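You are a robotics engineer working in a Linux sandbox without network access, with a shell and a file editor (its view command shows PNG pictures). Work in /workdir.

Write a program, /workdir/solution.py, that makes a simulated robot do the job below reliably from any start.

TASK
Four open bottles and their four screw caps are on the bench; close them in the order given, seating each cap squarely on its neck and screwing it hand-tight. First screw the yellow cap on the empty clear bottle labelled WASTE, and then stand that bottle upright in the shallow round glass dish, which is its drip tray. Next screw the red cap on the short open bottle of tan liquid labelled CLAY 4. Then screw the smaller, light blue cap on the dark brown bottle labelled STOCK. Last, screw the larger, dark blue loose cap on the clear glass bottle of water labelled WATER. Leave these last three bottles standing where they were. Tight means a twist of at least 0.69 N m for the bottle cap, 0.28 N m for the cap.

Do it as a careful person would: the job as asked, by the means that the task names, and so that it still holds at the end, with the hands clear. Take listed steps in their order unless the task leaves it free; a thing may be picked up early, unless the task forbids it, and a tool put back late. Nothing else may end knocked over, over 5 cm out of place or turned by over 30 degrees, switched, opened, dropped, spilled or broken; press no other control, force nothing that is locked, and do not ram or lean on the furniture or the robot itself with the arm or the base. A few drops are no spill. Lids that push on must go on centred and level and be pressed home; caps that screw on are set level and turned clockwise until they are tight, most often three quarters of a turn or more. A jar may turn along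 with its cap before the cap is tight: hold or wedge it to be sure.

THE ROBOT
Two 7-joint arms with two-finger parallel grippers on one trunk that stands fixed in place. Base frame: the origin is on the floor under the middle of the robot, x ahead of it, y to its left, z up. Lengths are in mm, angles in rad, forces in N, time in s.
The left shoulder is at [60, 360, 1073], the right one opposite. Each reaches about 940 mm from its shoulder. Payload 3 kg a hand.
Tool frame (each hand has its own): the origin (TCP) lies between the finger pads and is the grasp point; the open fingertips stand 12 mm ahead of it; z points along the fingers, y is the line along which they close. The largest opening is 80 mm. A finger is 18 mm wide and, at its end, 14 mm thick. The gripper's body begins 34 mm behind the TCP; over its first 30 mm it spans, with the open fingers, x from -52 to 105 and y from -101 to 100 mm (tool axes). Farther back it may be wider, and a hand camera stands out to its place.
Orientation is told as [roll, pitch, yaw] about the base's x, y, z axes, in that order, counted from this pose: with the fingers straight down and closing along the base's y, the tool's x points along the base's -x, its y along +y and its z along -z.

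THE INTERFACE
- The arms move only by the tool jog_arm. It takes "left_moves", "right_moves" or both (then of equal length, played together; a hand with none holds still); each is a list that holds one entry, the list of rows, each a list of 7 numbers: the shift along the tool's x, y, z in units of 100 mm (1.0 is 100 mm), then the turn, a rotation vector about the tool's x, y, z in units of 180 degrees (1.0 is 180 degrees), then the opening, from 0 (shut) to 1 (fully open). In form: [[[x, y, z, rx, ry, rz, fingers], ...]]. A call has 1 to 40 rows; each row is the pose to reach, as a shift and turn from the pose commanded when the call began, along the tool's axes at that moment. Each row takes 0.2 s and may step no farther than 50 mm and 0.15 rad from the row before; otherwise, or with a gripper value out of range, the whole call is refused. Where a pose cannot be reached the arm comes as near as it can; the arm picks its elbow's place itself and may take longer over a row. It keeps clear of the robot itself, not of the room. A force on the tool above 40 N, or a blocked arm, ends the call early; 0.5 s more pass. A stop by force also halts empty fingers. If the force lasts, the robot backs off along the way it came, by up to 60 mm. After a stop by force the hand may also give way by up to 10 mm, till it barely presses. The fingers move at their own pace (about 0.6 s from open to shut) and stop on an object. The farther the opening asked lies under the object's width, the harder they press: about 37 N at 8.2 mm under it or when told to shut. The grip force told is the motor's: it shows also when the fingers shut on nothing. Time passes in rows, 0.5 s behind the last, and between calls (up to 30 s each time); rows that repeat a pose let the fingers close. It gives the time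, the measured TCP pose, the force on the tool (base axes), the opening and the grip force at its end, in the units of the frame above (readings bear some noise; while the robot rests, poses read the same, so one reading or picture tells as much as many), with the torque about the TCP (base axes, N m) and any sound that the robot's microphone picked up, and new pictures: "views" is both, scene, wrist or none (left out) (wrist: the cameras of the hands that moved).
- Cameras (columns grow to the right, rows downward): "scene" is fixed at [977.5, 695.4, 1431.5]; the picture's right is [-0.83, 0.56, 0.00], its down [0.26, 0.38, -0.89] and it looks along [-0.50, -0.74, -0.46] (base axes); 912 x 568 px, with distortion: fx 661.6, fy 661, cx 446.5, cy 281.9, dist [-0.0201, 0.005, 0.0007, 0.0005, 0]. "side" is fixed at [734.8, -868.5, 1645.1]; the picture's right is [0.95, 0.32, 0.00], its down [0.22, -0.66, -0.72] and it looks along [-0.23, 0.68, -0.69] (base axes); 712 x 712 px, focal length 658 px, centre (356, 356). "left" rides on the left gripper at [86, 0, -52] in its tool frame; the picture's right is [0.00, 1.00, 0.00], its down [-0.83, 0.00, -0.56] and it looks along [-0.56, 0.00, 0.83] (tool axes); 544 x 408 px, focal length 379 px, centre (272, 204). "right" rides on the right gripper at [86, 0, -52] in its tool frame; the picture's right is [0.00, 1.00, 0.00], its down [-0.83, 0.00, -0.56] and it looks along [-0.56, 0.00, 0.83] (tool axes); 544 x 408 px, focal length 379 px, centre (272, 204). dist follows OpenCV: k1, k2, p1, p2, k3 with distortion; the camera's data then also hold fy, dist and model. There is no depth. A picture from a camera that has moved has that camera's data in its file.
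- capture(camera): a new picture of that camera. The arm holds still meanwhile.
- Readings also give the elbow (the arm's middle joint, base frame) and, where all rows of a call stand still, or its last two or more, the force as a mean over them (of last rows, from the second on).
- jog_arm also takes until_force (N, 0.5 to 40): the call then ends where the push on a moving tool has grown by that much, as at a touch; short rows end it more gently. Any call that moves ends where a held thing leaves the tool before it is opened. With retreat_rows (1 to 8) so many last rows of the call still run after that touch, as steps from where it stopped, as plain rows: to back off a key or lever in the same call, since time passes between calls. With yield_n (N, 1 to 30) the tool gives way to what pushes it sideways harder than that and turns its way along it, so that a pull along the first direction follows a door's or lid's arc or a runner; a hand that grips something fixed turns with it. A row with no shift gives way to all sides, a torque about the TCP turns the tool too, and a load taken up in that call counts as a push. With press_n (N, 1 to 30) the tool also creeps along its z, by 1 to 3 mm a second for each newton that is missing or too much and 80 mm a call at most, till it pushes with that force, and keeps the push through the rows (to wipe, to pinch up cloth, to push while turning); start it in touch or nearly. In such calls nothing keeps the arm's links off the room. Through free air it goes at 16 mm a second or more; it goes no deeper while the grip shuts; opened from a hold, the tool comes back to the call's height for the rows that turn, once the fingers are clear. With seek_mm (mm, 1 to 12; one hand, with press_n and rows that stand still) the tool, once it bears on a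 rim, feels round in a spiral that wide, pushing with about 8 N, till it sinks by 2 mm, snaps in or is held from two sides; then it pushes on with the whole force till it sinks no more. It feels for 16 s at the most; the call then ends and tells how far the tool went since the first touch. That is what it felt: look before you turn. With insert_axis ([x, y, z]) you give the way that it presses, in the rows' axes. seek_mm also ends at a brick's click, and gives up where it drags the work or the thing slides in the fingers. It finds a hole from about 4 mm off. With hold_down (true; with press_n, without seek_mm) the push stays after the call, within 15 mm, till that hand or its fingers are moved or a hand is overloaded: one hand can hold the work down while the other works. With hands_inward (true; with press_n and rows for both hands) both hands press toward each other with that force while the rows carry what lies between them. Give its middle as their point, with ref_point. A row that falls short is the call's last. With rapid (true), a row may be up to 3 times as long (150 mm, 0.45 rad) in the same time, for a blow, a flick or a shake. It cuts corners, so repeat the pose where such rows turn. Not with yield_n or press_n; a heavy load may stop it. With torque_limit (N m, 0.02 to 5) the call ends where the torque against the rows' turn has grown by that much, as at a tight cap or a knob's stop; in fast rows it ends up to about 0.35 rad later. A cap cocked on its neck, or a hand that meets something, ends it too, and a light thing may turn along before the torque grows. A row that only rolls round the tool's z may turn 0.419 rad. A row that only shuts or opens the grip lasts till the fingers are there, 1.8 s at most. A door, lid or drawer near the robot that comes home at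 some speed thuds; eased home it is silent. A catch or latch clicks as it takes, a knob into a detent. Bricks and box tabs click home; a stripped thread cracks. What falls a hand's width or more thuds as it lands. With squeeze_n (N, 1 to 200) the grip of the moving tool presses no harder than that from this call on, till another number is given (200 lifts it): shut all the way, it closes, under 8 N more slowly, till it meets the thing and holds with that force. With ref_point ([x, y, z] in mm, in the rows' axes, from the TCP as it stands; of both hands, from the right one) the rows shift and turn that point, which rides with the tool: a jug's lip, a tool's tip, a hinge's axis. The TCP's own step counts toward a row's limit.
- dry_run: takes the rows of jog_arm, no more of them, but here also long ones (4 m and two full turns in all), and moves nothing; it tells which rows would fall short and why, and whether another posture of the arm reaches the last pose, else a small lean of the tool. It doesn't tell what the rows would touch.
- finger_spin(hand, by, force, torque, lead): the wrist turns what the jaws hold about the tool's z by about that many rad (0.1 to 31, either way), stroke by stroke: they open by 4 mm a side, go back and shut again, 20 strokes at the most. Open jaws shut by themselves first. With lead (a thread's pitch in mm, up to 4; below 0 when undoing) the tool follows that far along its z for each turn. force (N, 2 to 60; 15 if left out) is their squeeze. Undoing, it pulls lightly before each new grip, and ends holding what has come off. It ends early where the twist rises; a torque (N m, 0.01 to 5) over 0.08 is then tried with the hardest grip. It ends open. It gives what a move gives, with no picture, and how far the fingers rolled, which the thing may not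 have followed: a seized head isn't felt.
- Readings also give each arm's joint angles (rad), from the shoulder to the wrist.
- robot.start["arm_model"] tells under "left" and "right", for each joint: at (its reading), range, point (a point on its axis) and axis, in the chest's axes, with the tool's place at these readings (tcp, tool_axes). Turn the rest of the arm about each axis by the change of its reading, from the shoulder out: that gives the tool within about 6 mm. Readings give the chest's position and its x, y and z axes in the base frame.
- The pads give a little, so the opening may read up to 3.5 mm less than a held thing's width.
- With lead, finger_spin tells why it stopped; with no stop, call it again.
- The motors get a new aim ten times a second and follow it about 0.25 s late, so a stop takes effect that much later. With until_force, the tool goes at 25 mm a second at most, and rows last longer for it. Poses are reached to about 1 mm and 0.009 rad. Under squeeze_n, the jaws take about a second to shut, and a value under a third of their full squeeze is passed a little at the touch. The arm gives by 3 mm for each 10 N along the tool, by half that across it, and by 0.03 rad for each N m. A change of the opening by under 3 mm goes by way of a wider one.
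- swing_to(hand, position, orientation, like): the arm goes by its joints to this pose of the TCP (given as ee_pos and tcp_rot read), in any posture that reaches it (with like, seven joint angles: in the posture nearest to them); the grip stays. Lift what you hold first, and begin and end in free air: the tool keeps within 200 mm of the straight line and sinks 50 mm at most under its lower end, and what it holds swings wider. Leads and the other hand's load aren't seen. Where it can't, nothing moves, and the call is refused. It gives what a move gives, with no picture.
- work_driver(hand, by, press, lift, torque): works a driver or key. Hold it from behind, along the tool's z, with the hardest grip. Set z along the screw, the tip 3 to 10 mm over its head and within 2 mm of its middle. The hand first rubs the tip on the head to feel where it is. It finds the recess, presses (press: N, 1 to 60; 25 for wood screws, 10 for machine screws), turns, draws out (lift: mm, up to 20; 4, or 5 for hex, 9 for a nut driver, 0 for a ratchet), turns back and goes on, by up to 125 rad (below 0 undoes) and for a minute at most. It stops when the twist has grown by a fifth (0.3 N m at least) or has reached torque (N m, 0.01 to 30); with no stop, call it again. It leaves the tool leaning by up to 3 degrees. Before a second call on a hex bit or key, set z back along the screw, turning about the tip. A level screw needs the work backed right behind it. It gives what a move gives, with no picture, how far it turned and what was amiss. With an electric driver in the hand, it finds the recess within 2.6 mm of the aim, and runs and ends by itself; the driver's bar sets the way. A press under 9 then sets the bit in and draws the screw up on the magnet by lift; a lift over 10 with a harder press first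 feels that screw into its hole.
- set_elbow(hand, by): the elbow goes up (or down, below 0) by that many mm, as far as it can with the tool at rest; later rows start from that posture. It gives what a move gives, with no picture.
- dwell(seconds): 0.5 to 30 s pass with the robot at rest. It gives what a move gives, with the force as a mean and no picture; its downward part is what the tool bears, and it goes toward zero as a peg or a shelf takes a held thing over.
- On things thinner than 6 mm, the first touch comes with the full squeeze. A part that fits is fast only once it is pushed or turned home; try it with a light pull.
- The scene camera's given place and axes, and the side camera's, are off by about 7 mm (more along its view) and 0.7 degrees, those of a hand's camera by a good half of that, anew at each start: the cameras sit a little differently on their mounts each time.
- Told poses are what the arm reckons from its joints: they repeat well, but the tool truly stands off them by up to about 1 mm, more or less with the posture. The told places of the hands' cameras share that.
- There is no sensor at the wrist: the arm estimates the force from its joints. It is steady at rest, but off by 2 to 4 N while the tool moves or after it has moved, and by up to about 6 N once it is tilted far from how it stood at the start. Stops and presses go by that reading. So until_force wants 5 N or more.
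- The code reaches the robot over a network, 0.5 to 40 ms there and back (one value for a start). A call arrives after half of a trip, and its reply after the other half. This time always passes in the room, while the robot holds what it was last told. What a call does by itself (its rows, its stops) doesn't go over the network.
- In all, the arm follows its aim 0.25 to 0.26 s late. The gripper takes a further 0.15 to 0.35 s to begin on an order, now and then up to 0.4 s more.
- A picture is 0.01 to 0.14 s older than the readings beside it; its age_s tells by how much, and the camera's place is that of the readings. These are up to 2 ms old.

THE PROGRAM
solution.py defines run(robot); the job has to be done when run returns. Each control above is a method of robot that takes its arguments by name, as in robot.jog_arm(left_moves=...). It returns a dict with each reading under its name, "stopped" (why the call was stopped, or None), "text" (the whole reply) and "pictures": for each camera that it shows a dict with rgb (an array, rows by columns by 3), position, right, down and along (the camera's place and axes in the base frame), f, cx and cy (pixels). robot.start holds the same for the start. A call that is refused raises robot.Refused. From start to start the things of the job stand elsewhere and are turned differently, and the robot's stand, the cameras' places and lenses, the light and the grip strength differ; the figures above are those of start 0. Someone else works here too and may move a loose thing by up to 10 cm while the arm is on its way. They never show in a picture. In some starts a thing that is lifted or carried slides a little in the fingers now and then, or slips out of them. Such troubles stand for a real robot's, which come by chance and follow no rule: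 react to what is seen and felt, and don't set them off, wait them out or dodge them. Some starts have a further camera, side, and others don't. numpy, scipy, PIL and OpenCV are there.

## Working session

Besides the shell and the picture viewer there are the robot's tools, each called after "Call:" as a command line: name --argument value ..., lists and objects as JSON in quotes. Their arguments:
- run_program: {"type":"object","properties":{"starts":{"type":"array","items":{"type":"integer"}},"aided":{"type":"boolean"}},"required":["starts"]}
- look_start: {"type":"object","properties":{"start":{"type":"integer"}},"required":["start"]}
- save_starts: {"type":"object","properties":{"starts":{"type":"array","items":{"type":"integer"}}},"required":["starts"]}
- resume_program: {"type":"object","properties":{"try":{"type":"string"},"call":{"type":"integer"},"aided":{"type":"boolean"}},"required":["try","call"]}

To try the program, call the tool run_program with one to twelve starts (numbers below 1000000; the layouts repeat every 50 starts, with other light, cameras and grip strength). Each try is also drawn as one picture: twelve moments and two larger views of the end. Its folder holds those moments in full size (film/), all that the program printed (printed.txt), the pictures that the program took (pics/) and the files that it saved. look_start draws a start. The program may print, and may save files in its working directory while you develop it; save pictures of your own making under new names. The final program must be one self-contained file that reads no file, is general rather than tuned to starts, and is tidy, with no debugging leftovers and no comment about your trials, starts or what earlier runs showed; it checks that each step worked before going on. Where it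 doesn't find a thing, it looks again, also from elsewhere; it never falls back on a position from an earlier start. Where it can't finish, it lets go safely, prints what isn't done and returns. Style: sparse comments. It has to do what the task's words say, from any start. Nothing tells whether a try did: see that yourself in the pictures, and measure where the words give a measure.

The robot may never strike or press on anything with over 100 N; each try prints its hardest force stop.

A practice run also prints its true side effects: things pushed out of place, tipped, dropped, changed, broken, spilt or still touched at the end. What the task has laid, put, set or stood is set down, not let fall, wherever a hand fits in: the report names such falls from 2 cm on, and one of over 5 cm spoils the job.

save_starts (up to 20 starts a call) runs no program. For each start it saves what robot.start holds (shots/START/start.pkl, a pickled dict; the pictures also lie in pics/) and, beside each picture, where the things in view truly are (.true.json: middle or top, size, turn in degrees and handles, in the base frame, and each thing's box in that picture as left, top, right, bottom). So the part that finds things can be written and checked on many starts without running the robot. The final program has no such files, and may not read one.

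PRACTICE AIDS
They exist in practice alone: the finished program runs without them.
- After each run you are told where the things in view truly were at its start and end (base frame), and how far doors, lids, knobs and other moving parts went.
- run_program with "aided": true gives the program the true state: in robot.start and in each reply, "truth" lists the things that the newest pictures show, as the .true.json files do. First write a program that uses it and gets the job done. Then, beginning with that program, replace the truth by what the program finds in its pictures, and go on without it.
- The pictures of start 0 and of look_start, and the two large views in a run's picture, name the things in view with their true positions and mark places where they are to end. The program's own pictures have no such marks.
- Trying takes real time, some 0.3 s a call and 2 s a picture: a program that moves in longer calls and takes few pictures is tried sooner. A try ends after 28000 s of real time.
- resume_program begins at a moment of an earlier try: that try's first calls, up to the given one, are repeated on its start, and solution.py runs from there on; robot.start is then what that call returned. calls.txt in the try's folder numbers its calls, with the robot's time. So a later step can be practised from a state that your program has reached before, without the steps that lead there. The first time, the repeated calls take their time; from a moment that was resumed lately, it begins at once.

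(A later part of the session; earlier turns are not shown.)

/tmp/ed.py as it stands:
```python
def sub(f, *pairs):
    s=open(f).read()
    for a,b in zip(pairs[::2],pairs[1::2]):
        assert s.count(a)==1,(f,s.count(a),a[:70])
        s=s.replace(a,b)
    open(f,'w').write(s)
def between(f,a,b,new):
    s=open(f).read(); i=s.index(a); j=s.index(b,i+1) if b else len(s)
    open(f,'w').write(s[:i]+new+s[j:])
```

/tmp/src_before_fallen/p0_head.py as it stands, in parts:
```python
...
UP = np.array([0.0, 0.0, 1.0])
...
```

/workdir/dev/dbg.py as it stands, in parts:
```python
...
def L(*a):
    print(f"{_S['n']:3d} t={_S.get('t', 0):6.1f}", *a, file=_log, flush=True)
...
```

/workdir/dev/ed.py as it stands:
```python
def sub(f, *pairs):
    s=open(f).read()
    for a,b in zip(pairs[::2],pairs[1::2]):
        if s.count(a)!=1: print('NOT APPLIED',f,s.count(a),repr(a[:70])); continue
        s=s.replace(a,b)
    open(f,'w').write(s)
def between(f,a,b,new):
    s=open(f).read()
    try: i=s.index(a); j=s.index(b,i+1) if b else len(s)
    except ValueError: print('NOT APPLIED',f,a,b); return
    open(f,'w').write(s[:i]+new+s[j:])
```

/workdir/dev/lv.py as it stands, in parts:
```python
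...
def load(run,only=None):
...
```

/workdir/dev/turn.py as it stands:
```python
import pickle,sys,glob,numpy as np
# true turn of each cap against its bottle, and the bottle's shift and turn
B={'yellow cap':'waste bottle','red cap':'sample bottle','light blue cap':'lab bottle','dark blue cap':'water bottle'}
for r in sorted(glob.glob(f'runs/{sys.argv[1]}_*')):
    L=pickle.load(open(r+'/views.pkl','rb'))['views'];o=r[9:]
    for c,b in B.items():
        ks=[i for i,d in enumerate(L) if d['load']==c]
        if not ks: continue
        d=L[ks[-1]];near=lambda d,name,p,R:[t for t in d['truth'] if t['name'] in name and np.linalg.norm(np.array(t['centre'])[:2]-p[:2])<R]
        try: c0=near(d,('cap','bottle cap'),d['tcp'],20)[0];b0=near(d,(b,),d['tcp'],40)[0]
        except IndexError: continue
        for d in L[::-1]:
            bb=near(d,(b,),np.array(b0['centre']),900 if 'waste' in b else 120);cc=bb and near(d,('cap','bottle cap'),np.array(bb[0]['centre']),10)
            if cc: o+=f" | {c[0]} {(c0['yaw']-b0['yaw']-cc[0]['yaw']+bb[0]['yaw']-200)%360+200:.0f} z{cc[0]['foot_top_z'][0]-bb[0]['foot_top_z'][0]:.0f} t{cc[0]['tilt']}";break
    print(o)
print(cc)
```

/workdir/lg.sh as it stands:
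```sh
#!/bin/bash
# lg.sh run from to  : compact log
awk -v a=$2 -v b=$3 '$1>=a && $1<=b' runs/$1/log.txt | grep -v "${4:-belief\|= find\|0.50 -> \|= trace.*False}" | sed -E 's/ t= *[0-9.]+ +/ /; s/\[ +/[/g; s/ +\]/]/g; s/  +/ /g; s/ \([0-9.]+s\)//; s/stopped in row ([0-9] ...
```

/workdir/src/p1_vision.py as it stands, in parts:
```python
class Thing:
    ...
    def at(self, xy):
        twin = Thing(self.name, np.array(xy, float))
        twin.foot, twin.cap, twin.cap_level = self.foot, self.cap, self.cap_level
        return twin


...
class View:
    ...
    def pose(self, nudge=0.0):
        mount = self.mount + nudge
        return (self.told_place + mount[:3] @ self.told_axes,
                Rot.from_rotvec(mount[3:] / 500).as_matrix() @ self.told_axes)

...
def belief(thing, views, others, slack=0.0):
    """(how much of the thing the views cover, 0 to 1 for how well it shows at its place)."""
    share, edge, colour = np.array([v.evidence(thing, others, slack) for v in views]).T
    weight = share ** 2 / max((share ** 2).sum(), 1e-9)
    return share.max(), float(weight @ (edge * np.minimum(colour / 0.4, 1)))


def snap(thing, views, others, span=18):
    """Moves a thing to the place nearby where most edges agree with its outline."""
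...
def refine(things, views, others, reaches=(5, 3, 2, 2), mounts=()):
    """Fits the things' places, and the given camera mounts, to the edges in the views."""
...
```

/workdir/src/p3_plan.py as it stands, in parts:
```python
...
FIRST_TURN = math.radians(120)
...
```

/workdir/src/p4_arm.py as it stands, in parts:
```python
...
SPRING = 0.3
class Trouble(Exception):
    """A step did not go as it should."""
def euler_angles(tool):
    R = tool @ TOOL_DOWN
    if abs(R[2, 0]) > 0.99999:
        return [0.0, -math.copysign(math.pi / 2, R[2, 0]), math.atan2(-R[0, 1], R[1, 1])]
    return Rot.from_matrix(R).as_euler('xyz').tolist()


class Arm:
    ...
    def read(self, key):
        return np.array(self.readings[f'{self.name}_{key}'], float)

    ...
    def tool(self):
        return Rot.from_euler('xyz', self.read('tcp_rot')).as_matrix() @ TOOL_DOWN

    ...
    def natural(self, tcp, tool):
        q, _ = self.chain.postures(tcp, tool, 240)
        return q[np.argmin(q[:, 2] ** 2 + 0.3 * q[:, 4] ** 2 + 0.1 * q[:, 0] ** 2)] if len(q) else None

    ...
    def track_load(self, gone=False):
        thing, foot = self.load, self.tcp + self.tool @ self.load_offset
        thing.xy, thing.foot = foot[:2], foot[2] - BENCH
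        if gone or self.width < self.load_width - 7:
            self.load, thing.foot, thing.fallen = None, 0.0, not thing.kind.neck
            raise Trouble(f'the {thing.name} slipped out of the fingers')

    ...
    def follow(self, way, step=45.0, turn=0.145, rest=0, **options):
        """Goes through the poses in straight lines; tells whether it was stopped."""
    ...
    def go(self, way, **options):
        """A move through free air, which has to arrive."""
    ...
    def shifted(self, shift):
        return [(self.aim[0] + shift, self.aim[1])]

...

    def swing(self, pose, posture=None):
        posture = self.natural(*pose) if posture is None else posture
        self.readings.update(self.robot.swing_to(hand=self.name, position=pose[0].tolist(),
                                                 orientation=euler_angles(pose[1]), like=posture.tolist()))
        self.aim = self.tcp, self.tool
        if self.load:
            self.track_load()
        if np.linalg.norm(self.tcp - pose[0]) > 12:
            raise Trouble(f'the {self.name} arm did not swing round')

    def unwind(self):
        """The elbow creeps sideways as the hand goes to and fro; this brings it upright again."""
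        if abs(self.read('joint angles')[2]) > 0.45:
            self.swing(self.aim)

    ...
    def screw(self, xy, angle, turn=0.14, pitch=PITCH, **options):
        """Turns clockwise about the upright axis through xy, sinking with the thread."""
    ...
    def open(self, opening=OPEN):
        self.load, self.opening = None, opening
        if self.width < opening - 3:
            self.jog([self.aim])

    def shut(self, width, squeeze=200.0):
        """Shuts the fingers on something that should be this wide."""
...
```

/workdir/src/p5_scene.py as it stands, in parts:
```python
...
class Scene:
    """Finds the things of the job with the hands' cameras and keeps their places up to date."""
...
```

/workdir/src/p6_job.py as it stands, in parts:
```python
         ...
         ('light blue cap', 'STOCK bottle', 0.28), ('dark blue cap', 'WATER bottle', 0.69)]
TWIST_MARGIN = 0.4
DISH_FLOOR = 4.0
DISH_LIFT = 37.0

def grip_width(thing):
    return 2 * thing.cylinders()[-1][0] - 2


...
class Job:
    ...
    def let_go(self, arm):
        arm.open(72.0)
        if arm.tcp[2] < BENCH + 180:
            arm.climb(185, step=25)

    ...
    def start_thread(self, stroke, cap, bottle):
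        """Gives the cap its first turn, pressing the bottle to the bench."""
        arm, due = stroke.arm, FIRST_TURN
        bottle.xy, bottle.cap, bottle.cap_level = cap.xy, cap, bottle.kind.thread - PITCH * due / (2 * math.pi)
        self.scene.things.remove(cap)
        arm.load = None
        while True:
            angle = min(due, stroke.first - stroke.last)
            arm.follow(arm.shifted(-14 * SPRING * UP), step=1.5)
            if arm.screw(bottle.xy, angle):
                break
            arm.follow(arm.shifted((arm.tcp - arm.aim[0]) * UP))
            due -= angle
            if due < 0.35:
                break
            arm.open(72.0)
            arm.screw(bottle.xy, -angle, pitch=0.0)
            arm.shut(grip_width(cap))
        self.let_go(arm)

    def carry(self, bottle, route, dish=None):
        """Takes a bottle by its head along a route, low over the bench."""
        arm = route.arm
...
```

```bash
cd /workdir && python3 - <<'EOF'
exec(open('dev/ed.py').read())
between('src/p4_arm.py','    def swing(self','    def unwind','''    def swing(self, pose, posture=None, tries=3):
        posture = self.natural(*pose) if posture is None else posture
        try:
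            self.readings.update(self.robot.swing_to(hand=self.name, position=pose[0].tolist(),
                                                     orientation=euler_angles(pose[1]), like=posture.tolist()))
        except self.robot.Refused:
            if tries == 1:
                raise
            return self.swing(pose, posture, tries - 1)
        self.aim = self.tcp, self.tool
        if self.load:
            self.track_load()
        if np.linalg.norm(self.tcp - pose[0]) > 12:
            raise Trouble(f'the {self.name} arm did not swing round')

''')
sub('src/p6_job.py',
'''        """Gives the cap its first turn, pressing the bottle to the bench."""''',
'''        """Gives the cap its first turn, pressing the bottle to the bench, and undoes the bottle's creep."""''',
'''            arm.shut(grip_width(cap))
        self.let_go(arm)
''','''            arm.shut(grip_width(cap))
        arm.follow(arm.shifted(4 * SPRING * UP))
        arm.screw(bottle.xy, -CREEP * FIRST_TURN, pitch=0.0)
        self.let_go(arm)
''',
'TWIST_MARGIN = 0.4\n','TWIST_MARGIN = 0.4\nCREEP = 0.12\n')
EOF
cat > dev/e9.py <<'EOF'


import random
_g0 = Scene.gauge_cap
def _g1(self, arm, view):
    ok = _g0(self, arm, view)
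    if ok and not arm.load.cap:
        th = {'yellow cap': random.uniform(4, 7), 'red cap': random.uniform(6, 10), 'light blue cap': random.uniform(5, 10), 'dark blue cap': random.uniform(9, 15)}[arm.load.name]
        ax = random.choice([-1, 1]) * arm.tool[:, 1]
        L('COCK', arm.load.name, th); print('COCK', _S['n'], arm.load.name, round(th, 1))
        arm.go([(arm.aim[0], Rot.from_rotvec(ax * math.radians(th)).as_matrix() @ arm.aim[1])])
    return ok
Scene.gauge_cap = _g1
EOF
./build.sh dbg e9
```

```text
1917 solution.py
```

Call:
run_program --starts '[8,11,12,29]' --aided true

```text
start 8: the program ran to its end; ended at 1004 s after 498 calls; force stops 0; side effects: none; picture: runs/017_start8/film.png
truly, at the start (base frame, mm): waste bottle middle [590.0, 120.0, 970.0], turned -8.0 degrees; petri dish middle [616.0, -516.0, 907.0], turned 105.0 degrees; sample bottle middle [720.0, 200.0, 957.0], turned -90.0 degrees; lab bottle middle [720.0, 86.0, 968.0], turned 72.0 degrees; water bottle middle [718.0, -22.0, 970.0], turned 101.0 degrees; bottle cap middle [570.0, -180.0, 913.0], turned -90.0 degrees; bottle cap middle [580.0, 280.0, 915.0], turned -90.0 degrees; bottle cap middle [650.0, 360.0, 913.0], turned -90.0 degrees; cap middle [570.0, -60.0, 913.0], turned -90.0 degrees; medium capillary tube middle [850.0, -230.0, 1072.0]; long capillary tube middle [823.0, -346.0, 1072.0]; green capillary tube middle [834.0, -293.0, 1037.0]; gas manifold middle [821.0, -215.0, 994.0], turned -90.0 degrees; vial head middle [861.0, -247.0, 1000.0], turned -90.0 degrees; vial head middle [847.0, -307.0, 995.0], turned -90.0 degrees; tube cap middle [889.0, 320.0, 966.0], turned -90.0 degrees
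truly, at the end (base frame, mm): waste bottle middle [615.0, -516.0, 974.0], turned -70.0 degrees; petri dish middle [616.0, -516.0, 907.0], turned 105.0 degrees; sample bottle middle [723.0, 200.0, 957.0], turned 171.0 degrees; lab bottle middle [720.0, 89.0, 968.0], turned 73.0 degrees; water bottle middle [720.0, -26.0, 970.0], turned -16.0 degrees; bottle cap middle [615.0, -516.0, 1034.0], turned 146.0 degrees
truly, parts that move: centrifuge mains switch turns from -12 (shut) to 12 (open) degrees: -12 at the start, -12 to -12 on the way, -12 at the end; top drawer slides from 0 (shut) to 475 (open) mm: 0 at the start, 0 to 0 on the way, 0 at the end
COCK 47 yellow cap 4.6
COCK 141 red cap 8.2
!! 267 hover the light blue cap slipped out of the fingers
COCK 293 light blue cap 9.1
COCK 384 dark blue cap 14.6
!! 385 seat the right hand did not get through
COCK 418 dark blue cap 12.7
All four bottles are closed.
real 1330 s, cpu 20 s, calls 498, views 75

start 11: the program ran to its end; ended at 812 s after 405 calls; force stops 0; side effects: none; picture: runs/017_start11/film.png
truly, at the start (base frame, mm): waste bottle middle [594.0, 126.0, 970.0], turned 69.0 degrees; petri dish middle [608.0, -504.0, 907.0], turned 88.0 degrees; sample bottle middle [710.0, 134.0, 957.0], turned -29.0 degrees; lab bottle middle [721.0, -110.0, 968.0], turned 63.0 degrees; water bottle middle [709.0, -303.0, 970.0], turned 46.0 degrees; bottle cap middle [630.0, 230.0, 915.0], turned -90.0 degrees; bottle cap middle [620.0, -230.0, 913.0], turned -90.0 degrees; bottle cap middle [700.0, 310.0, 913.0], turned -90.0 degrees; cap middle [620.0, -110.0, 913.0], turned -90.0 degrees; tube cap middle [939.0, 270.0, 966.0], turned -90.0 degrees; long capillary tube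 middle [873.0, -396.0, 1072.0]; tube cap middle [939.0, 310.0, 966.0], turned -90.0 degrees; green capillary tube middle [884.0, -343.0, 1037.0]; sample tube middle [939.0, 270.0, 936.0], turned -90.0 degrees; tube cap middle [939.0, 350.0, 966.0], turned -90.0 degrees; medium capillary tube middle [900.0, -279.0, 1072.0]
truly, at the end (base frame, mm): waste bottle middle [607.0, -504.0, 974.0], turned -22.0 degrees; petri dish middle [608.0, -504.0, 907.0], turned 88.0 degrees; sample bottle middle [708.0, 131.0, 957.0], turned -131.0 degrees; lab bottle middle [719.0, -110.0, 968.0], turned 64.0 degrees; water bottle middle [708.0, -300.0, 970.0], turned -56.0 degrees; bottle cap middle [607.0, -504.0, 1034.0], turned 138.0 degrees
truly, parts that move: centrifuge mains switch turns from -12 (shut) to 12 (open) degrees: -12 at the start, -12 to -12 on the way, -12 at the end; top drawer slides from 0 (shut) to 475 (open) mm: 0 at the start, 0 to 0 on the way, 0 at the end
COCK 45 yellow cap 6.3
COCK 155 red cap 7.9
COCK 234 light blue cap 8.3
COCK 324 dark blue cap 11.2
!! 356 take_hold the WATER bottle is no longer where it was
!! 378 take_hold the WATER bottle is no longer where it was
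!! 386 hover the WATER bottle is no longer where it was
!! 392 hover the WATER bottle is no longer where it was
!! 399 hover the WATER bottle is no longer where it was
!! 404 hover the WATER bottle is no longer where it was
Stopped: the WATER bottle is no longer where it was.
Not done: tighten the dark blue cap; leave the WATER bottle where it was; check the place of the WASTE bottle; check the place of the CLAY 4 bottle; check the place of the STOCK bottle
real 968 s, cpu 18 s, calls 405, views 62

start 12: the program ran to its end; ended at 803 s after 391 calls; force stops 0; side effects: none; picture: runs/017_start12/film.png
truly, at the start (base frame, mm): waste bottle middle [662.0, -27.0, 970.0], turned 10.0 degrees; petri dish middle [640.0, -486.0, 907.0], turned 157.0 degrees; sample bottle middle [584.0, 157.0, 957.0], turned 107.0 degrees; lab bottle middle [726.0, 79.0, 968.0], turned 17.0 degrees; water bottle middle [699.0, -190.0, 970.0], turned -56.0 degrees; bottle cap middle [580.0, 280.0, 915.0], turned -90.0 degrees; bottle cap middle [650.0, 360.0, 913.0], turned -90.0 degrees; long capillary tube middle [823.0, -346.0, 1072.0]; tube cap middle [889.0, 320.0, 966.0], turned -90.0 degrees; bottle cap middle [570.0, -180.0, 913.0], turned -90.0 degrees; tube cap middle [889.0, 360.0, 966.0], turned -90.0 degrees; medium capillary tube middle [850.0, -230.0, 1072.0]; green capillary tube middle [834.0, -293.0, 1037.0]; sample tube middle [889.0, 320.0, 936.0], turned -90.0 degrees; tube cap middle [889.0, 400.0, 966.0], turned -90.0 degrees; sample tube middle [889.0, 360.0, 936.0], turned -90.0 degrees
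truly, at the end (base frame, mm): waste bottle middle [639.0, -487.0, 974.0], turned -28.0 degrees; petri dish middle [640.0, -486.0, 907.0], turned 157.0 degrees; sample bottle middle [584.0, 155.0, 957.0], turned -12.0 degrees; lab bottle middle [728.0, 75.0, 968.0], turned 17.0 degrees; water bottle middle [697.0, -192.0, 970.0], turned -151.0 degrees; bottle cap middle [639.0, -487.0, 1034.0], turned -175.0 degrees; bottle cap middle [584.0, 155.0, 1001.0], turned -115.0 degrees
truly, parts that move: centrifuge mains switch turns from -12 (shut) to 12 (open) degrees: -12 at the start, -12 to -12 on the way, -12 at the end; top drawer slides from 0 (shut) to 475 (open) mm: 0 at the start, 0 to 0 on the way, 0 at the end
COCK 49 yellow cap 4.5
COCK 147 red cap 6.8
COCK 227 light blue cap 8.0
COCK 319 dark blue cap 12.3
All four bottles are closed.
real 1030 s, cpu 15 s, calls 391, views 52

start 29: the program ran to its end; ended at 1085 s after 524 calls; force stops 0; side effects: water bottle tipped; spilled 168 ml or g; water bottle was pushed out of place; something was spilt; picture: runs/017_start29/film.png
truly, at the start (base frame, mm): waste bottle middle [602.0, 57.0, 970.0], turned 173.0 degrees; petri dish middle [567.0, -425.0, 907.0], turned -25.0 degrees; sample bottle middle [718.0, 73.0, 957.0], turned 98.0 degrees; lab bottle middle [671.0, -88.0, 968.0], turned 64.0 degrees; water bottle middle [688.0, -363.0, 970.0], turned -34.0 degrees; bottle cap middle [570.0, -280.0, 913.0], turned -90.0 degrees; cap middle [570.0, -160.0, 913.0], turned -90.0 degrees; bottle cap middle [580.0, 180.0, 915.0], turned -90.0 degrees; medium capillary tube middle [850.0, -329.0, 1072.0]; long capillary tube middle [823.0, -446.0, 1072.0]; green capillary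 tube middle [834.0, -393.0, 1037.0]; gas manifold middle [822.0, -315.0, 994.0], turned -90.0 degrees; bottle cap middle [650.0, 260.0, 913.0], turned -90.0 degrees; vial head middle [869.0, -283.0, 998.0], turned -90.0 degrees; vial head middle [861.0, -346.0, 1000.0], turned -90.0 degrees; vial head middle [847.0, -407.0, 995.0], turned -90.0 degrees
truly, at the end (base frame, mm): waste bottle middle [567.0, -425.0, 974.0], turned 129.0 degrees; petri dish middle [567.0, -425.0, 907.0], turned -25.0 degrees; sample bottle middle [720.0, 75.0, 957.0], turned 56.0 degrees; lab bottle middle [671.0, -87.0, 968.0], turned 64.0 degrees; water bottle middle [601.0, -314.0, 934.0], turned -124.0 degrees; centrifuge mains switch middle [746.0, 485.0, 941.0], turned to -12.0 degrees (shut -12.0, open 12.0); centrifuge stop button middle [748.0, 522.0, 942.0], slid to -0.0 (shut 0.0, open 3.0); bottle cap middle [567.0, -425.0, 1034.0], turned 155.0 degrees
truly, parts that move: centrifuge mains switch turns from -12 (shut) to 12 (open) degrees: -12 at the start, -12 to -12 on the way, -12 at the end; centrifuge stop button slides from 0 (shut) to 3 (open) mm: -0 at the start, -0 to -0 on the way, -0 at the end; centrifuge start button slides from 0 (shut) to 3 (open) mm: -0 at the start, -0 to -0 on the way, -0 at the end; centrifuge lid turns from 0 (shut) to 100 (open) degrees: -0 at the start, -0 to -0 on the way, -0 at the end; top drawer slides from 0 (shut) to 475 (open) mm: 0 at the start, 0 to 0 on the way, 0 at the end
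COCK 45 yellow cap 5.6
COCK 148 red cap 6.3
COCK 232 light blue cap 5.5
COCK 314 dark blue cap 14.6
!! 347 seat the dark blue cap has slid in the fingers
COCK 362 dark blue cap 11.3
!! 394 take_hold the WATER bottle is no longer where it was
!! 413 take_hold the WATER bottle is no longer where it was
!! 439 review the WATER bottle is nowhere to be seen
!! 466 review the WATER bottle is nowhere to be seen
!! 494 review the WATER bottle is nowhere to be seen
!! 522 review the WATER bottle is nowhere to be seen
Stopped: the WATER bottle is nowhere to be seen.
Not done: tighten the dark blue cap; leave the WATER bottle where it was; check the place of the WASTE bottle; check the place of the CLAY 4 bottle; check the place of the STOCK bottle
real 1325 s, cpu 20 s, calls 524, views 97
```

```bash
cd /workdir && python3 dev/turn.py 017 2>&1 | head -5; for r in 8 11 12 29; do echo "== $r"; grep -E "COCK|TIGHT|>> turn_home|>> start_thread|TRUE (bottle )?cap.*\[(9[89]|10)[0-9]*\.0, " runs/017_start$r/log.txt | sed -E 's/ t= *[0-9.]+ +/ /; s/ +/ /g; s/TRUE (bottle )?cap \([^)]*\)/c/; s/(>> [a-z_]*).*/\1/; s/\.0\b//g' | cut -c1-50 | tr '\n' ';'; echo; done
```

```text
start11 | y 442 z117 t0 | r 366 z86 t0 | l 538 z116 t0 | d 374 z122 t17
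start12 | y 429 z117 t0 | r 360 z86 t0 | l 536 z116 t0 | d 358 z117 t0
start29 | y 471 z117 t0 | r 430 z86 t0 | l 538 z116 t0 | d 366 z121 t0
start8 | y 464 z117 t0 | r 367 z86 t0 | l 535 z116 t0 | d 349 z117 t0
[{'name': 'bottle cap', 'centre': [720.0, -26.0, 1030.0], 'size': [57.0, 54.0, 26.0], 'yaw': -27.0, 'tilt': 0, 'foot_top_z': [1017.0, 1043.0]}]
== 8
 22 c -30 0 [982, 1008]; 47 c -48 0 [1076, 1102]; 47 COCK yellow cap 4.616440528869837; 52 >> start_thread; 61 c -154 0 [1021, 1047]; 71 >> turn_home; 98 TIGHT [0.67 0.71 0.93 1.25];110 c -156 0 [1017, 1043];125 c 146 0 [1053, 1079];131 c 146 0 [1021, 1047];141 c -125 0 [1061, 1092];141 COCK red cap 8.161842588273384;147 >> start_thread;156 c 130 0 [990, 1021];163 c 129 0 [1007, 1038];174 c 129 0 [990, 1021];177 >> turn_home;237 TIGHT [0.63 0.54 1.01 0.96];246 c 127 0 [986, 1017];255 c 129 0 [1003, 1034];260 c 129 0 [986, 1017];293 c -13 0 [1072, 1099];293 COCK light blue cap 9.075396684585039;298 >> start_thread;308 c -118 0 [1020, 1046];316 c -117 0 [1036, 1063];325 c -117 0 [1020, 1046];328 >> turn_home;364 TIGHT [0.54 0.41 0.48 0.56];374 c 173 0 [1016, 1042];384 c 88 0 [1077, 1103];384 COCK dark blue cap 14.601446150994079;418 c 79 0 [1076, 1102];418 COCK dark blue cap 12.698703056743245;426 >> start_thread;437 c -29 0 [1021, 1047];445 >> turn_home;478 TIGHT [0.6 0.79 0.98 1.02];489 c -27 0 [1017, 1043];
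== 11
 45 c -49 0 [1076, 1102]; 45 COCK yellow cap 6.329235733942455; 57 >> start_thread; 67 c -155 0 [1021, 1047]; 77 >> turn_home;116 TIGHT [0.71 0.67 1.07 1.73];126 c -165 0 [1017, 1043];140 c 138 0 [1054, 1080];146 c 138 0 [1021, 1047];155 c -36 0 [1060, 1091];155 COCK red cap 7.904754243220092;161 >> start_thread;176 c -142 0 [990, 1021];180 >> turn_home;213 TIGHT [0.51 0.54 1.07 1.54];222 c -144 0 [986, 1017];234 c 27 0 [1072, 1098];234 COCK light blue cap 8.252805570988059;249 >> start_thread;258 c -77 0 [1020, 1046];269 >> turn_home;306 TIGHT [0.31 0.47 0.27 1.14];316 c -150 0 [1016, 1042];324 c -28 0 [1076, 1102];324 COCK dark blue cap 11.169798138539353;330 >> start_thread;339 c -134 0 [1021, 1047];346 c -132 0 [1037, 1064];356 c -146 0 [1021, 1047];368 c -146 0 [1037, 1063];378 c -144 17 [1022, 1068];
== 12
 34 c -30 0 [982, 1008]; 49 c -68 0 [1076, 1102]; 49 COCK yellow cap 4.534462677981027; 55 >> start_thread; 65 c -174 0 [1020, 1046]; 75 >> turn_home;108 TIGHT [0.49 0.61 0.64 1.47];119 c -135 0 [1017, 1043];131 c -175 0 [1054, 1080];137 c -175 0 [1021, 1047];147 c 4 0 [1060, 1091];147 COCK red cap 6.848299420148692;153 >> start_thread;163 c -101 0 [990, 1021];172 >> turn_home;209 TIGHT [0.51 0.62 0.97 1.16];219 c -115 0 [986, 1017];227 c -14 0 [1072, 1098];227 COCK light blue cap 8.03710302454396;233 >> start_thread;242 c -118 0 [1020, 1046];251 >> turn_home;297 TIGHT [0.35 0.39 0.33 0.96];306 c 170 0 [1016, 1042];319 c -35 0 [1077, 1103];319 COCK dark blue cap 12.326340885836036;325 >> start_thread;334 c -140 11 [1022, 1060];344 >> turn_home;371 TIGHT [0.44 0.74 0.88 1.1 ];382 c -128 0 [1017, 1043];
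== 29
 32 c -30 0 [982, 1008]; 45 c -50 0 [1076, 1102]; 45 COCK yellow cap 5.5705016038559645; 51 >> start_thread; 62 c -155 0 [1021, 1047]; 74 >> turn_home;105 TIGHT [0.6 0.78 0.88 1.48];117 c -160 0 [1017, 1043];131 c 155 0 [1053, 1080];137 c 155 0 [1021, 1047];148 c -35 0 [1061, 1093];148 COCK red cap 6.287081082166825;154 >> start_thread;164 c -140 0 [990, 1021];172 >> turn_home;206 TIGHT [0.46 0.5 0.61 1.17];216 c -147 0 [986, 1017];232 c -27 0 [1071, 1097];232 COCK light blue cap 5.525112848352547;238 >> start_thread;248 c -132 0 [1020, 1046];261 >> turn_home;294 TIGHT [0.35 0.28 0.35 0.98];305 c 155 0 [1016, 1042];314 c 11 0 [1076, 1102];314 COCK dark blue cap 14.6434476974424;347 c 10 15 [1067, 1112];362 c 24 2 [1071, 1100];362 COCK dark blue cap 11.30144683647432;368 >> start_thread;378 c -82 0 [1021, 1047];385 c -78 0 [1038, 1064];394 c -84 0 [1021, 1047];405 c -80 0 [1037, 1063];
```

```bash
cd /workdir && W=210 ./lg.sh 016_start56 388 398 | grep -v "overlook\|view p=" | head -20; W=170 ./lg.sh 014_start7 284 293 | grep -v "overlook\|view p=" | head -20; cat > dev/gb3.py <<'EOF'
exec(open('dev/lv.py').read().split("if __name__")[0])
for r in sorted(glob.glob('runs/01[67]_*')):
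    D=pickle.load(open(r+'/views.pkl','rb'));ns=[d['n'] for d in D['views'] if d['load'] and 'bottle' in d['load']]
    if not ns: continue
    V,_=load(r[5:],ns);out=[]
    for v in V.values():
        b=v.T[v.d['load']];al=list(v.T.values())
        res=[]
        for s in (0,8,12,17):
            tw=b.at(b.xy);tw.foot-=s;tw.cap_level+=s
            refine([tw],[v],al,(6,4,3,2))
            res.append(belief(tw,[v],al,.03)[1])
        out.append(f"{v.d['n']} {b.name[:4]} {np.array(res)}")
    print(r[5:],'; '.join(out))
EOF
OMP_NUM_THREADS=1 python3 dev/gb3.py | sed 's/array//; s/  */ /g'
```

```text
388 >> move_into_the_clear WATER bottle@[814.84 -144.14]^0.0
388 = tightening WATER bottle@[814.84 -144.14]^0.0 [760. -170.] -> (Hold(left az -9 h 58.0 so 58 q [0.79 0.97 -0.1 1.21 -2.26 0.78 -0.62]), Stroke(right tilt 0 45..-65)) 
388 = route WATER bottle@[814.84 -144.14]^0.0 [760. -170.] (left, right) -> Route(right tilt -10 off -0 lift 17.0 [814.84 -144.14]->[760. -170.] n6) 
388 >> carry WATER bottle@[814.84 -144.14]^0.0 Route(right tilt -10 off -0 lift 17.0 [814.84 -144.14]->[760. -170.] n6)
388 >> grasp right WATER bottle@[814.84 -144.14]^0.0 0.28 -0.17
388 >> hover right WATER bottle@[814.84 -144.14]^0.0 0.28 -0.17
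389 r 7 p=[814.5 -144.8 1101.5] r=[0.3 -9.8 16.1] F=[-1.6 -0.5 0.7] M=[-0.08 -0.06 0.15] w=71.6 g=0.1 q3=0.0
390 = confirm WATER bottle@[814.84 -144.14]^0.0 view390 -> True WATER bottle@[815.38 -143.41]^0.0
390 >> grip right WATER bottle@[815.38 -143.41]^0.0 [815.38 -143.41 1038.67]
391 r 2 uf9 p=[815.7 -143.4 1038.8] r=[0.2 -9.8 16.1] F=[-2.7 -1.1 1.3] M=[0.17 -0.14 0.32] w=71.6 g=0.0 q3=0.0
392 r 1 {'squeeze_n': 200.0} p=[815.6 -143.9 1038.4] r=[0. -10. 16.1] F=[-3. -0.9 0.4] M=[0.03 -0.38 0.25] w=55.3 g=41.9 q3=0.0
393 r 3 p=[815.5 -143.9 1054.5] r=[0. -9.9 16.1] F=[-2.7 -0.8 -6.2] M=[0.02 -0.23 0.28] w=55.3 g=41.8 q3=0.0
394 r 5 p=[760.4 -171.7 1059.7] r=[0.3 -10.2 15.2] F=[-2.2 -1.3 -1.] M=[0.11 -0.3 0.25] w=0.0 g=28.9 q3=0.0 ['stopped in row 5 (right hand): the held thing left the tool; the commanded pose is now the measured 
394 !! TROUBLE carry Trouble('the WATER bottle slipped out of the fingers')
394 >> recover 
394 >> let_go left
394 >> let_go right
395 r 1 p=[760.3 -171.8 1059.9] r=[0.3 -10.2 15.2] F=[-2. -0.9 -1.6] M=[0.02 -0.25 0.28] w=72.0 g=0.0 q3=0.0
396 r 2 p=[760.2 -171.7 1085.3] r=[0.3 -10.2 15.2] F=[-1.1 -0.7 -2.1] M=[0.14 -0.2 0.2] w=72.0 g=0.0 q3=0.0
397 r 17 p=[355.9 -672.5 1289.3] r=[-0.1 0. -46.8] F=[-1.6 -1.5 -0.5] M=[0.23 -0.15 0.09] w=72.0 g=0.1 q3=-0.4
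284 l 2 uf9 p=[640.2 -29.9 1035.6] r=[0.1 0. -33.9] F=[1.3 0.5 0.6] M=[0.1 0.16 0.33] w=72.2 g=0.0
285 l 1 {'squeeze_n': 200.0} p=[640. -29.9 1035.1] r=[0.1 0. -33.9] F=[1. 0.2 0.4] M=[0.07 0.09 0.33] w=46.0 g=34.6
286 l 3 p=[640.4 -29.4 1052.6] r=[0.1 -0.1 -33.9] F=[0.4 0.8 0.9] M=[0.08 0.2 0.13] w=44.9 g=30.7
287 l 7 p=[726.7 -6.6 1052.2] r=[0.1 -0.1 -28.9] F=[-0.6 -0.6 -0.9] M=[0.02 0.11 0.08] w=44.9 g=35.0
288 TRUE lab bottle (726.0, -4.0, 968.0) -95.0 1 [900.0, 1037.0]
288 TRUE cap (726.0, -5.0, 1029.0) -53.0 1 [1015.0, 1043.0]
288 = gauge left view288 -> False 
289 l 1 p=[728.5 -7.6 1052.3] r=[0.1 0.1 -28.9] F=[-0.2 0.6 -0.3] M=[0.08 0.19 0.07] w=44.9 g=34.9
289 >> set_down left
290 l 5 uf6.0 p=[728.3 -7.3 1052.3] r=[0.1 -0.1 -28.9] F=[0.7 0. -0.5] M=[0.06 0.07 0.12] w=44.9 g=34.5 ['TOUCH 4]
290 >> let_go left
291 l 1 p=[728.4 -8.4 1052.1] r=[0.1 -0.1 -28.9] F=[0.9 0.2 -0.5] M=[0.02 0.17 0.08] w=71.8 g=0.0
292 l 2 p=[729. -8.1 1085.] r=[0.1 -0.2 -28.9] F=[0.8 -0.4 -0.4] M=[0.2 0.25 0.12] w=71.8 g=0.2
293 TRUE lab bottle (727.0, -4.0, 968.0) -95.0 0 [900.0, 1036.0]
293 TRUE cap (727.0, -4.0, 1029.0) -53.0 0 [1016.0, 1042.0]
293 = confirm STOCK bottle@[726.32 -5.79]^0.0 view293 -> True STOCK bottle@[726.5 -4.39]^0.0
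293 >> put_on dark blue cap@[570.15 -280.41]^0.0 WATER bottle@[663.01 -144.8]^0.0
293 >> review [663.01 -144.8] [570.15 -280.41]
016_start25 125 WAST [0.82 0.59 0.59 0.56]; 165 CLAY [0.78 0.65 0.62 0.65]; 244 CLAY [0.82 0.57 0.59 0.65]
016_start26 125 WAST [0.7 0.68 0.62 0.57]; 166 CLAY [0.77 0.72 0.63 0.48]; 242 CLAY [0.88 0.6 0.59 0.46]; 353 WATE [0.78 0.58 0.52 0.47]; 409 WATE [0.72 0.49 0.52 0.39]
016_start29 116 WAST [0.68 0.68 0.59 0.56]; 294 WATE [0.85 0.6 0.54 0.49]; 351 WATE [0.77 0.64 0.57 0.47]
016_start50 125 WAST [0.84 0.65 0.6 0.57]; 297 WATE [0.78 0.55 0.58 0.5 ]; 351 WATE [0.75 0.56 0.53 0.47]
016_start52 122 WAST [0.85 0.68 0.63 0.59]; 163 CLAY [0.76 0.68 0.7 0.68]; 229 CLAY [0.85 0.69 0.7 0.71]
016_start56 126 WAST [0.86 0.69 0.63 0.61]; 164 CLAY [0.63 0.6 0.61 0.5 ]; 245 CLAY [0.75 0.68 0.63 0.51]; 408 WATE [0.81 0.55 0.56 0.49]; 466 WATE [0.73 0.39 0.34 0.33]
016_start58 125 WAST [0.41 0.44 0.5 0.55]; 160 CLAY [0.84 0.64 0.65 0.62]; 219 CLAY [0.89 0.71 0.73 0.69]
016_start60 138 WAST [0.86 0.66 0.62 0.57]; 185 CLAY [0.7 0.57 0.57 0.54]; 241 CLAY [0.74 0.65 0.6 0.6 ]; 277 STOC [0.85 0.64 0.55 0.48]; 335 STOC [0.7 0.47 0.45 0.39]
016_start61 120 WAST [0.89 0.71 0.65 0.62]; 294 WATE [0.86 0.6 0.62 0.51]; 357 WATE [0.86 0.56 0.58 0.47]
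016_start62 124 WAST [0.8 0.68 0.62 0.6 ]
016_start63 118 WAST [0.88 0.68 0.63 0.6 ]; 159 CLAY [0.73 0.61 0.61 0.63]; 240 CLAY [0.81 0.65 0.66 0.64]; 286 STOC [0.9 0.6 0.54 0.48]
016_start78 140 WAST [0.79 0.73 0.66 0.6 ]; 293 STOC [0.71 0.63 0.61 0.58]; 381 STOC [0.62 0.55 0.54 0.52]; 423 WATE [0.71 0.48 0.44 0.44]; 485 WATE [0.69 0.45 0.45 0.41]
017_start11 140 WAST [0.82 0.64 0.59 0.56]; 346 WATE [0.31 0.3 0.25 0.26]; 368 WATE [0.23 0.2 0.13 0.11]
017_start12 131 WAST [0.83 0.68 0.63 0.59]
017_start29 131 WAST [0.84 0.65 0.62 0.57]; 385 WATE [0.12 0.1 0.1 0.1 ]; 405 WATE [0.32 0.29 0.29 0.28]
017_start8 125 WAST [0.71 0.72 0.63 0.59]; 163 CLAY [0.38 0.39 0.41 0.43]; 255 CLAY [0.84 0.69 0.69 0.69]; 316 STOC [0.72 0.67 0.59 0.54]
```

```bash
cd /workdir && cat > dev/gb3.py <<'EOF'
exec(open('dev/lv.py').read().split("if __name__")[0])
out={}
for r in sorted(glob.glob('runs/01[467]_*')):
    D=pickle.load(open(r+'/views.pkl','rb'));ns=[d['n'] for d in D['views'] if d['load'] and 'bottle' in d['load']]
    if not ns: continue
    V,_=load(r[5:],ns)
    for v in V.values():
        b=v.T[v.d['load']];cap=Thing(b.cap.name,b.xy);cap.foot=b.foot+b.cap_level;al=list(v.T.values())+[cap]
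        res=[]
        for s in (0,14):
            tw=Thing(b.name,b.xy);tw.foot=b.foot-s
            snap(tw,[v],al,3);refine([tw],[v],al,(3,2))
            res.append(belief(tw,[v],al,.03)[1])
        out.setdefault(b.name,[]).append((round(res[0]-res[1],2),round(res[0],2),r[5:].replace('_start','/'),v.d['n']))
for k,x in out.items(): print(k,len(x),np.median([a[0] for a in x]),sorted(x)[:7])
EOF
OMP_NUM_THREADS=1 python3 dev/gb3.py | sed 's/array//; s/  */ /g'; OMP_NUM_THREADS=1 python3 dev/lv.py 3 016_start58:125 016_start56:164 017_start8:163,316 016_start78:381,423
```

```text
WASTE bottle 30 0.175 [(-0.19, 0.64, '016/58', 125), (0.06, 0.77, '016/61', 120), (0.09, 0.79, '017/29', 131), (0.09, 0.8, '017/12', 131), (0.1, 0.8, '016/62', 124), (0.14, 0.86, '014/27', 69), (0.15, 0.78, '016/60', 138)]
CLAY 4 bottle 30 0.265 [(0.03, 0.35, '017/8', 163), (0.21, 0.85, '014/1', 217), (0.21, 0.87, '014/4', 147), (0.22, 0.8, '016/58', 160), (0.23, 0.82, '014/16', 242), (0.23, 0.82, '014/3', 214), (0.24, 0.84, '016/52', 163)]
WATER bottle 26 0.3 [(-0.03, 0.16, '017/29', 405), (0.03, 0.05, '017/29', 385), (0.06, 0.22, '017/11', 368), (0.17, 0.38, '017/11', 346), (0.22, 0.8, '014/14', 418), (0.26, 0.82, '014/9', 356), (0.27, 0.83, '014/14', 359)]
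STOCK bottle 12 0.305 [(-0.13, 0.53, '014/7', 288), (0.05, 0.48, '016/78', 381), (0.11, 0.54, '016/78', 293), (0.23, 0.94, '017/8', 316), (0.24, 0.76, '016/60', 335), (0.3, 0.86, '014/18', 258), (0.31, 0.91, '016/60', 277)]
```

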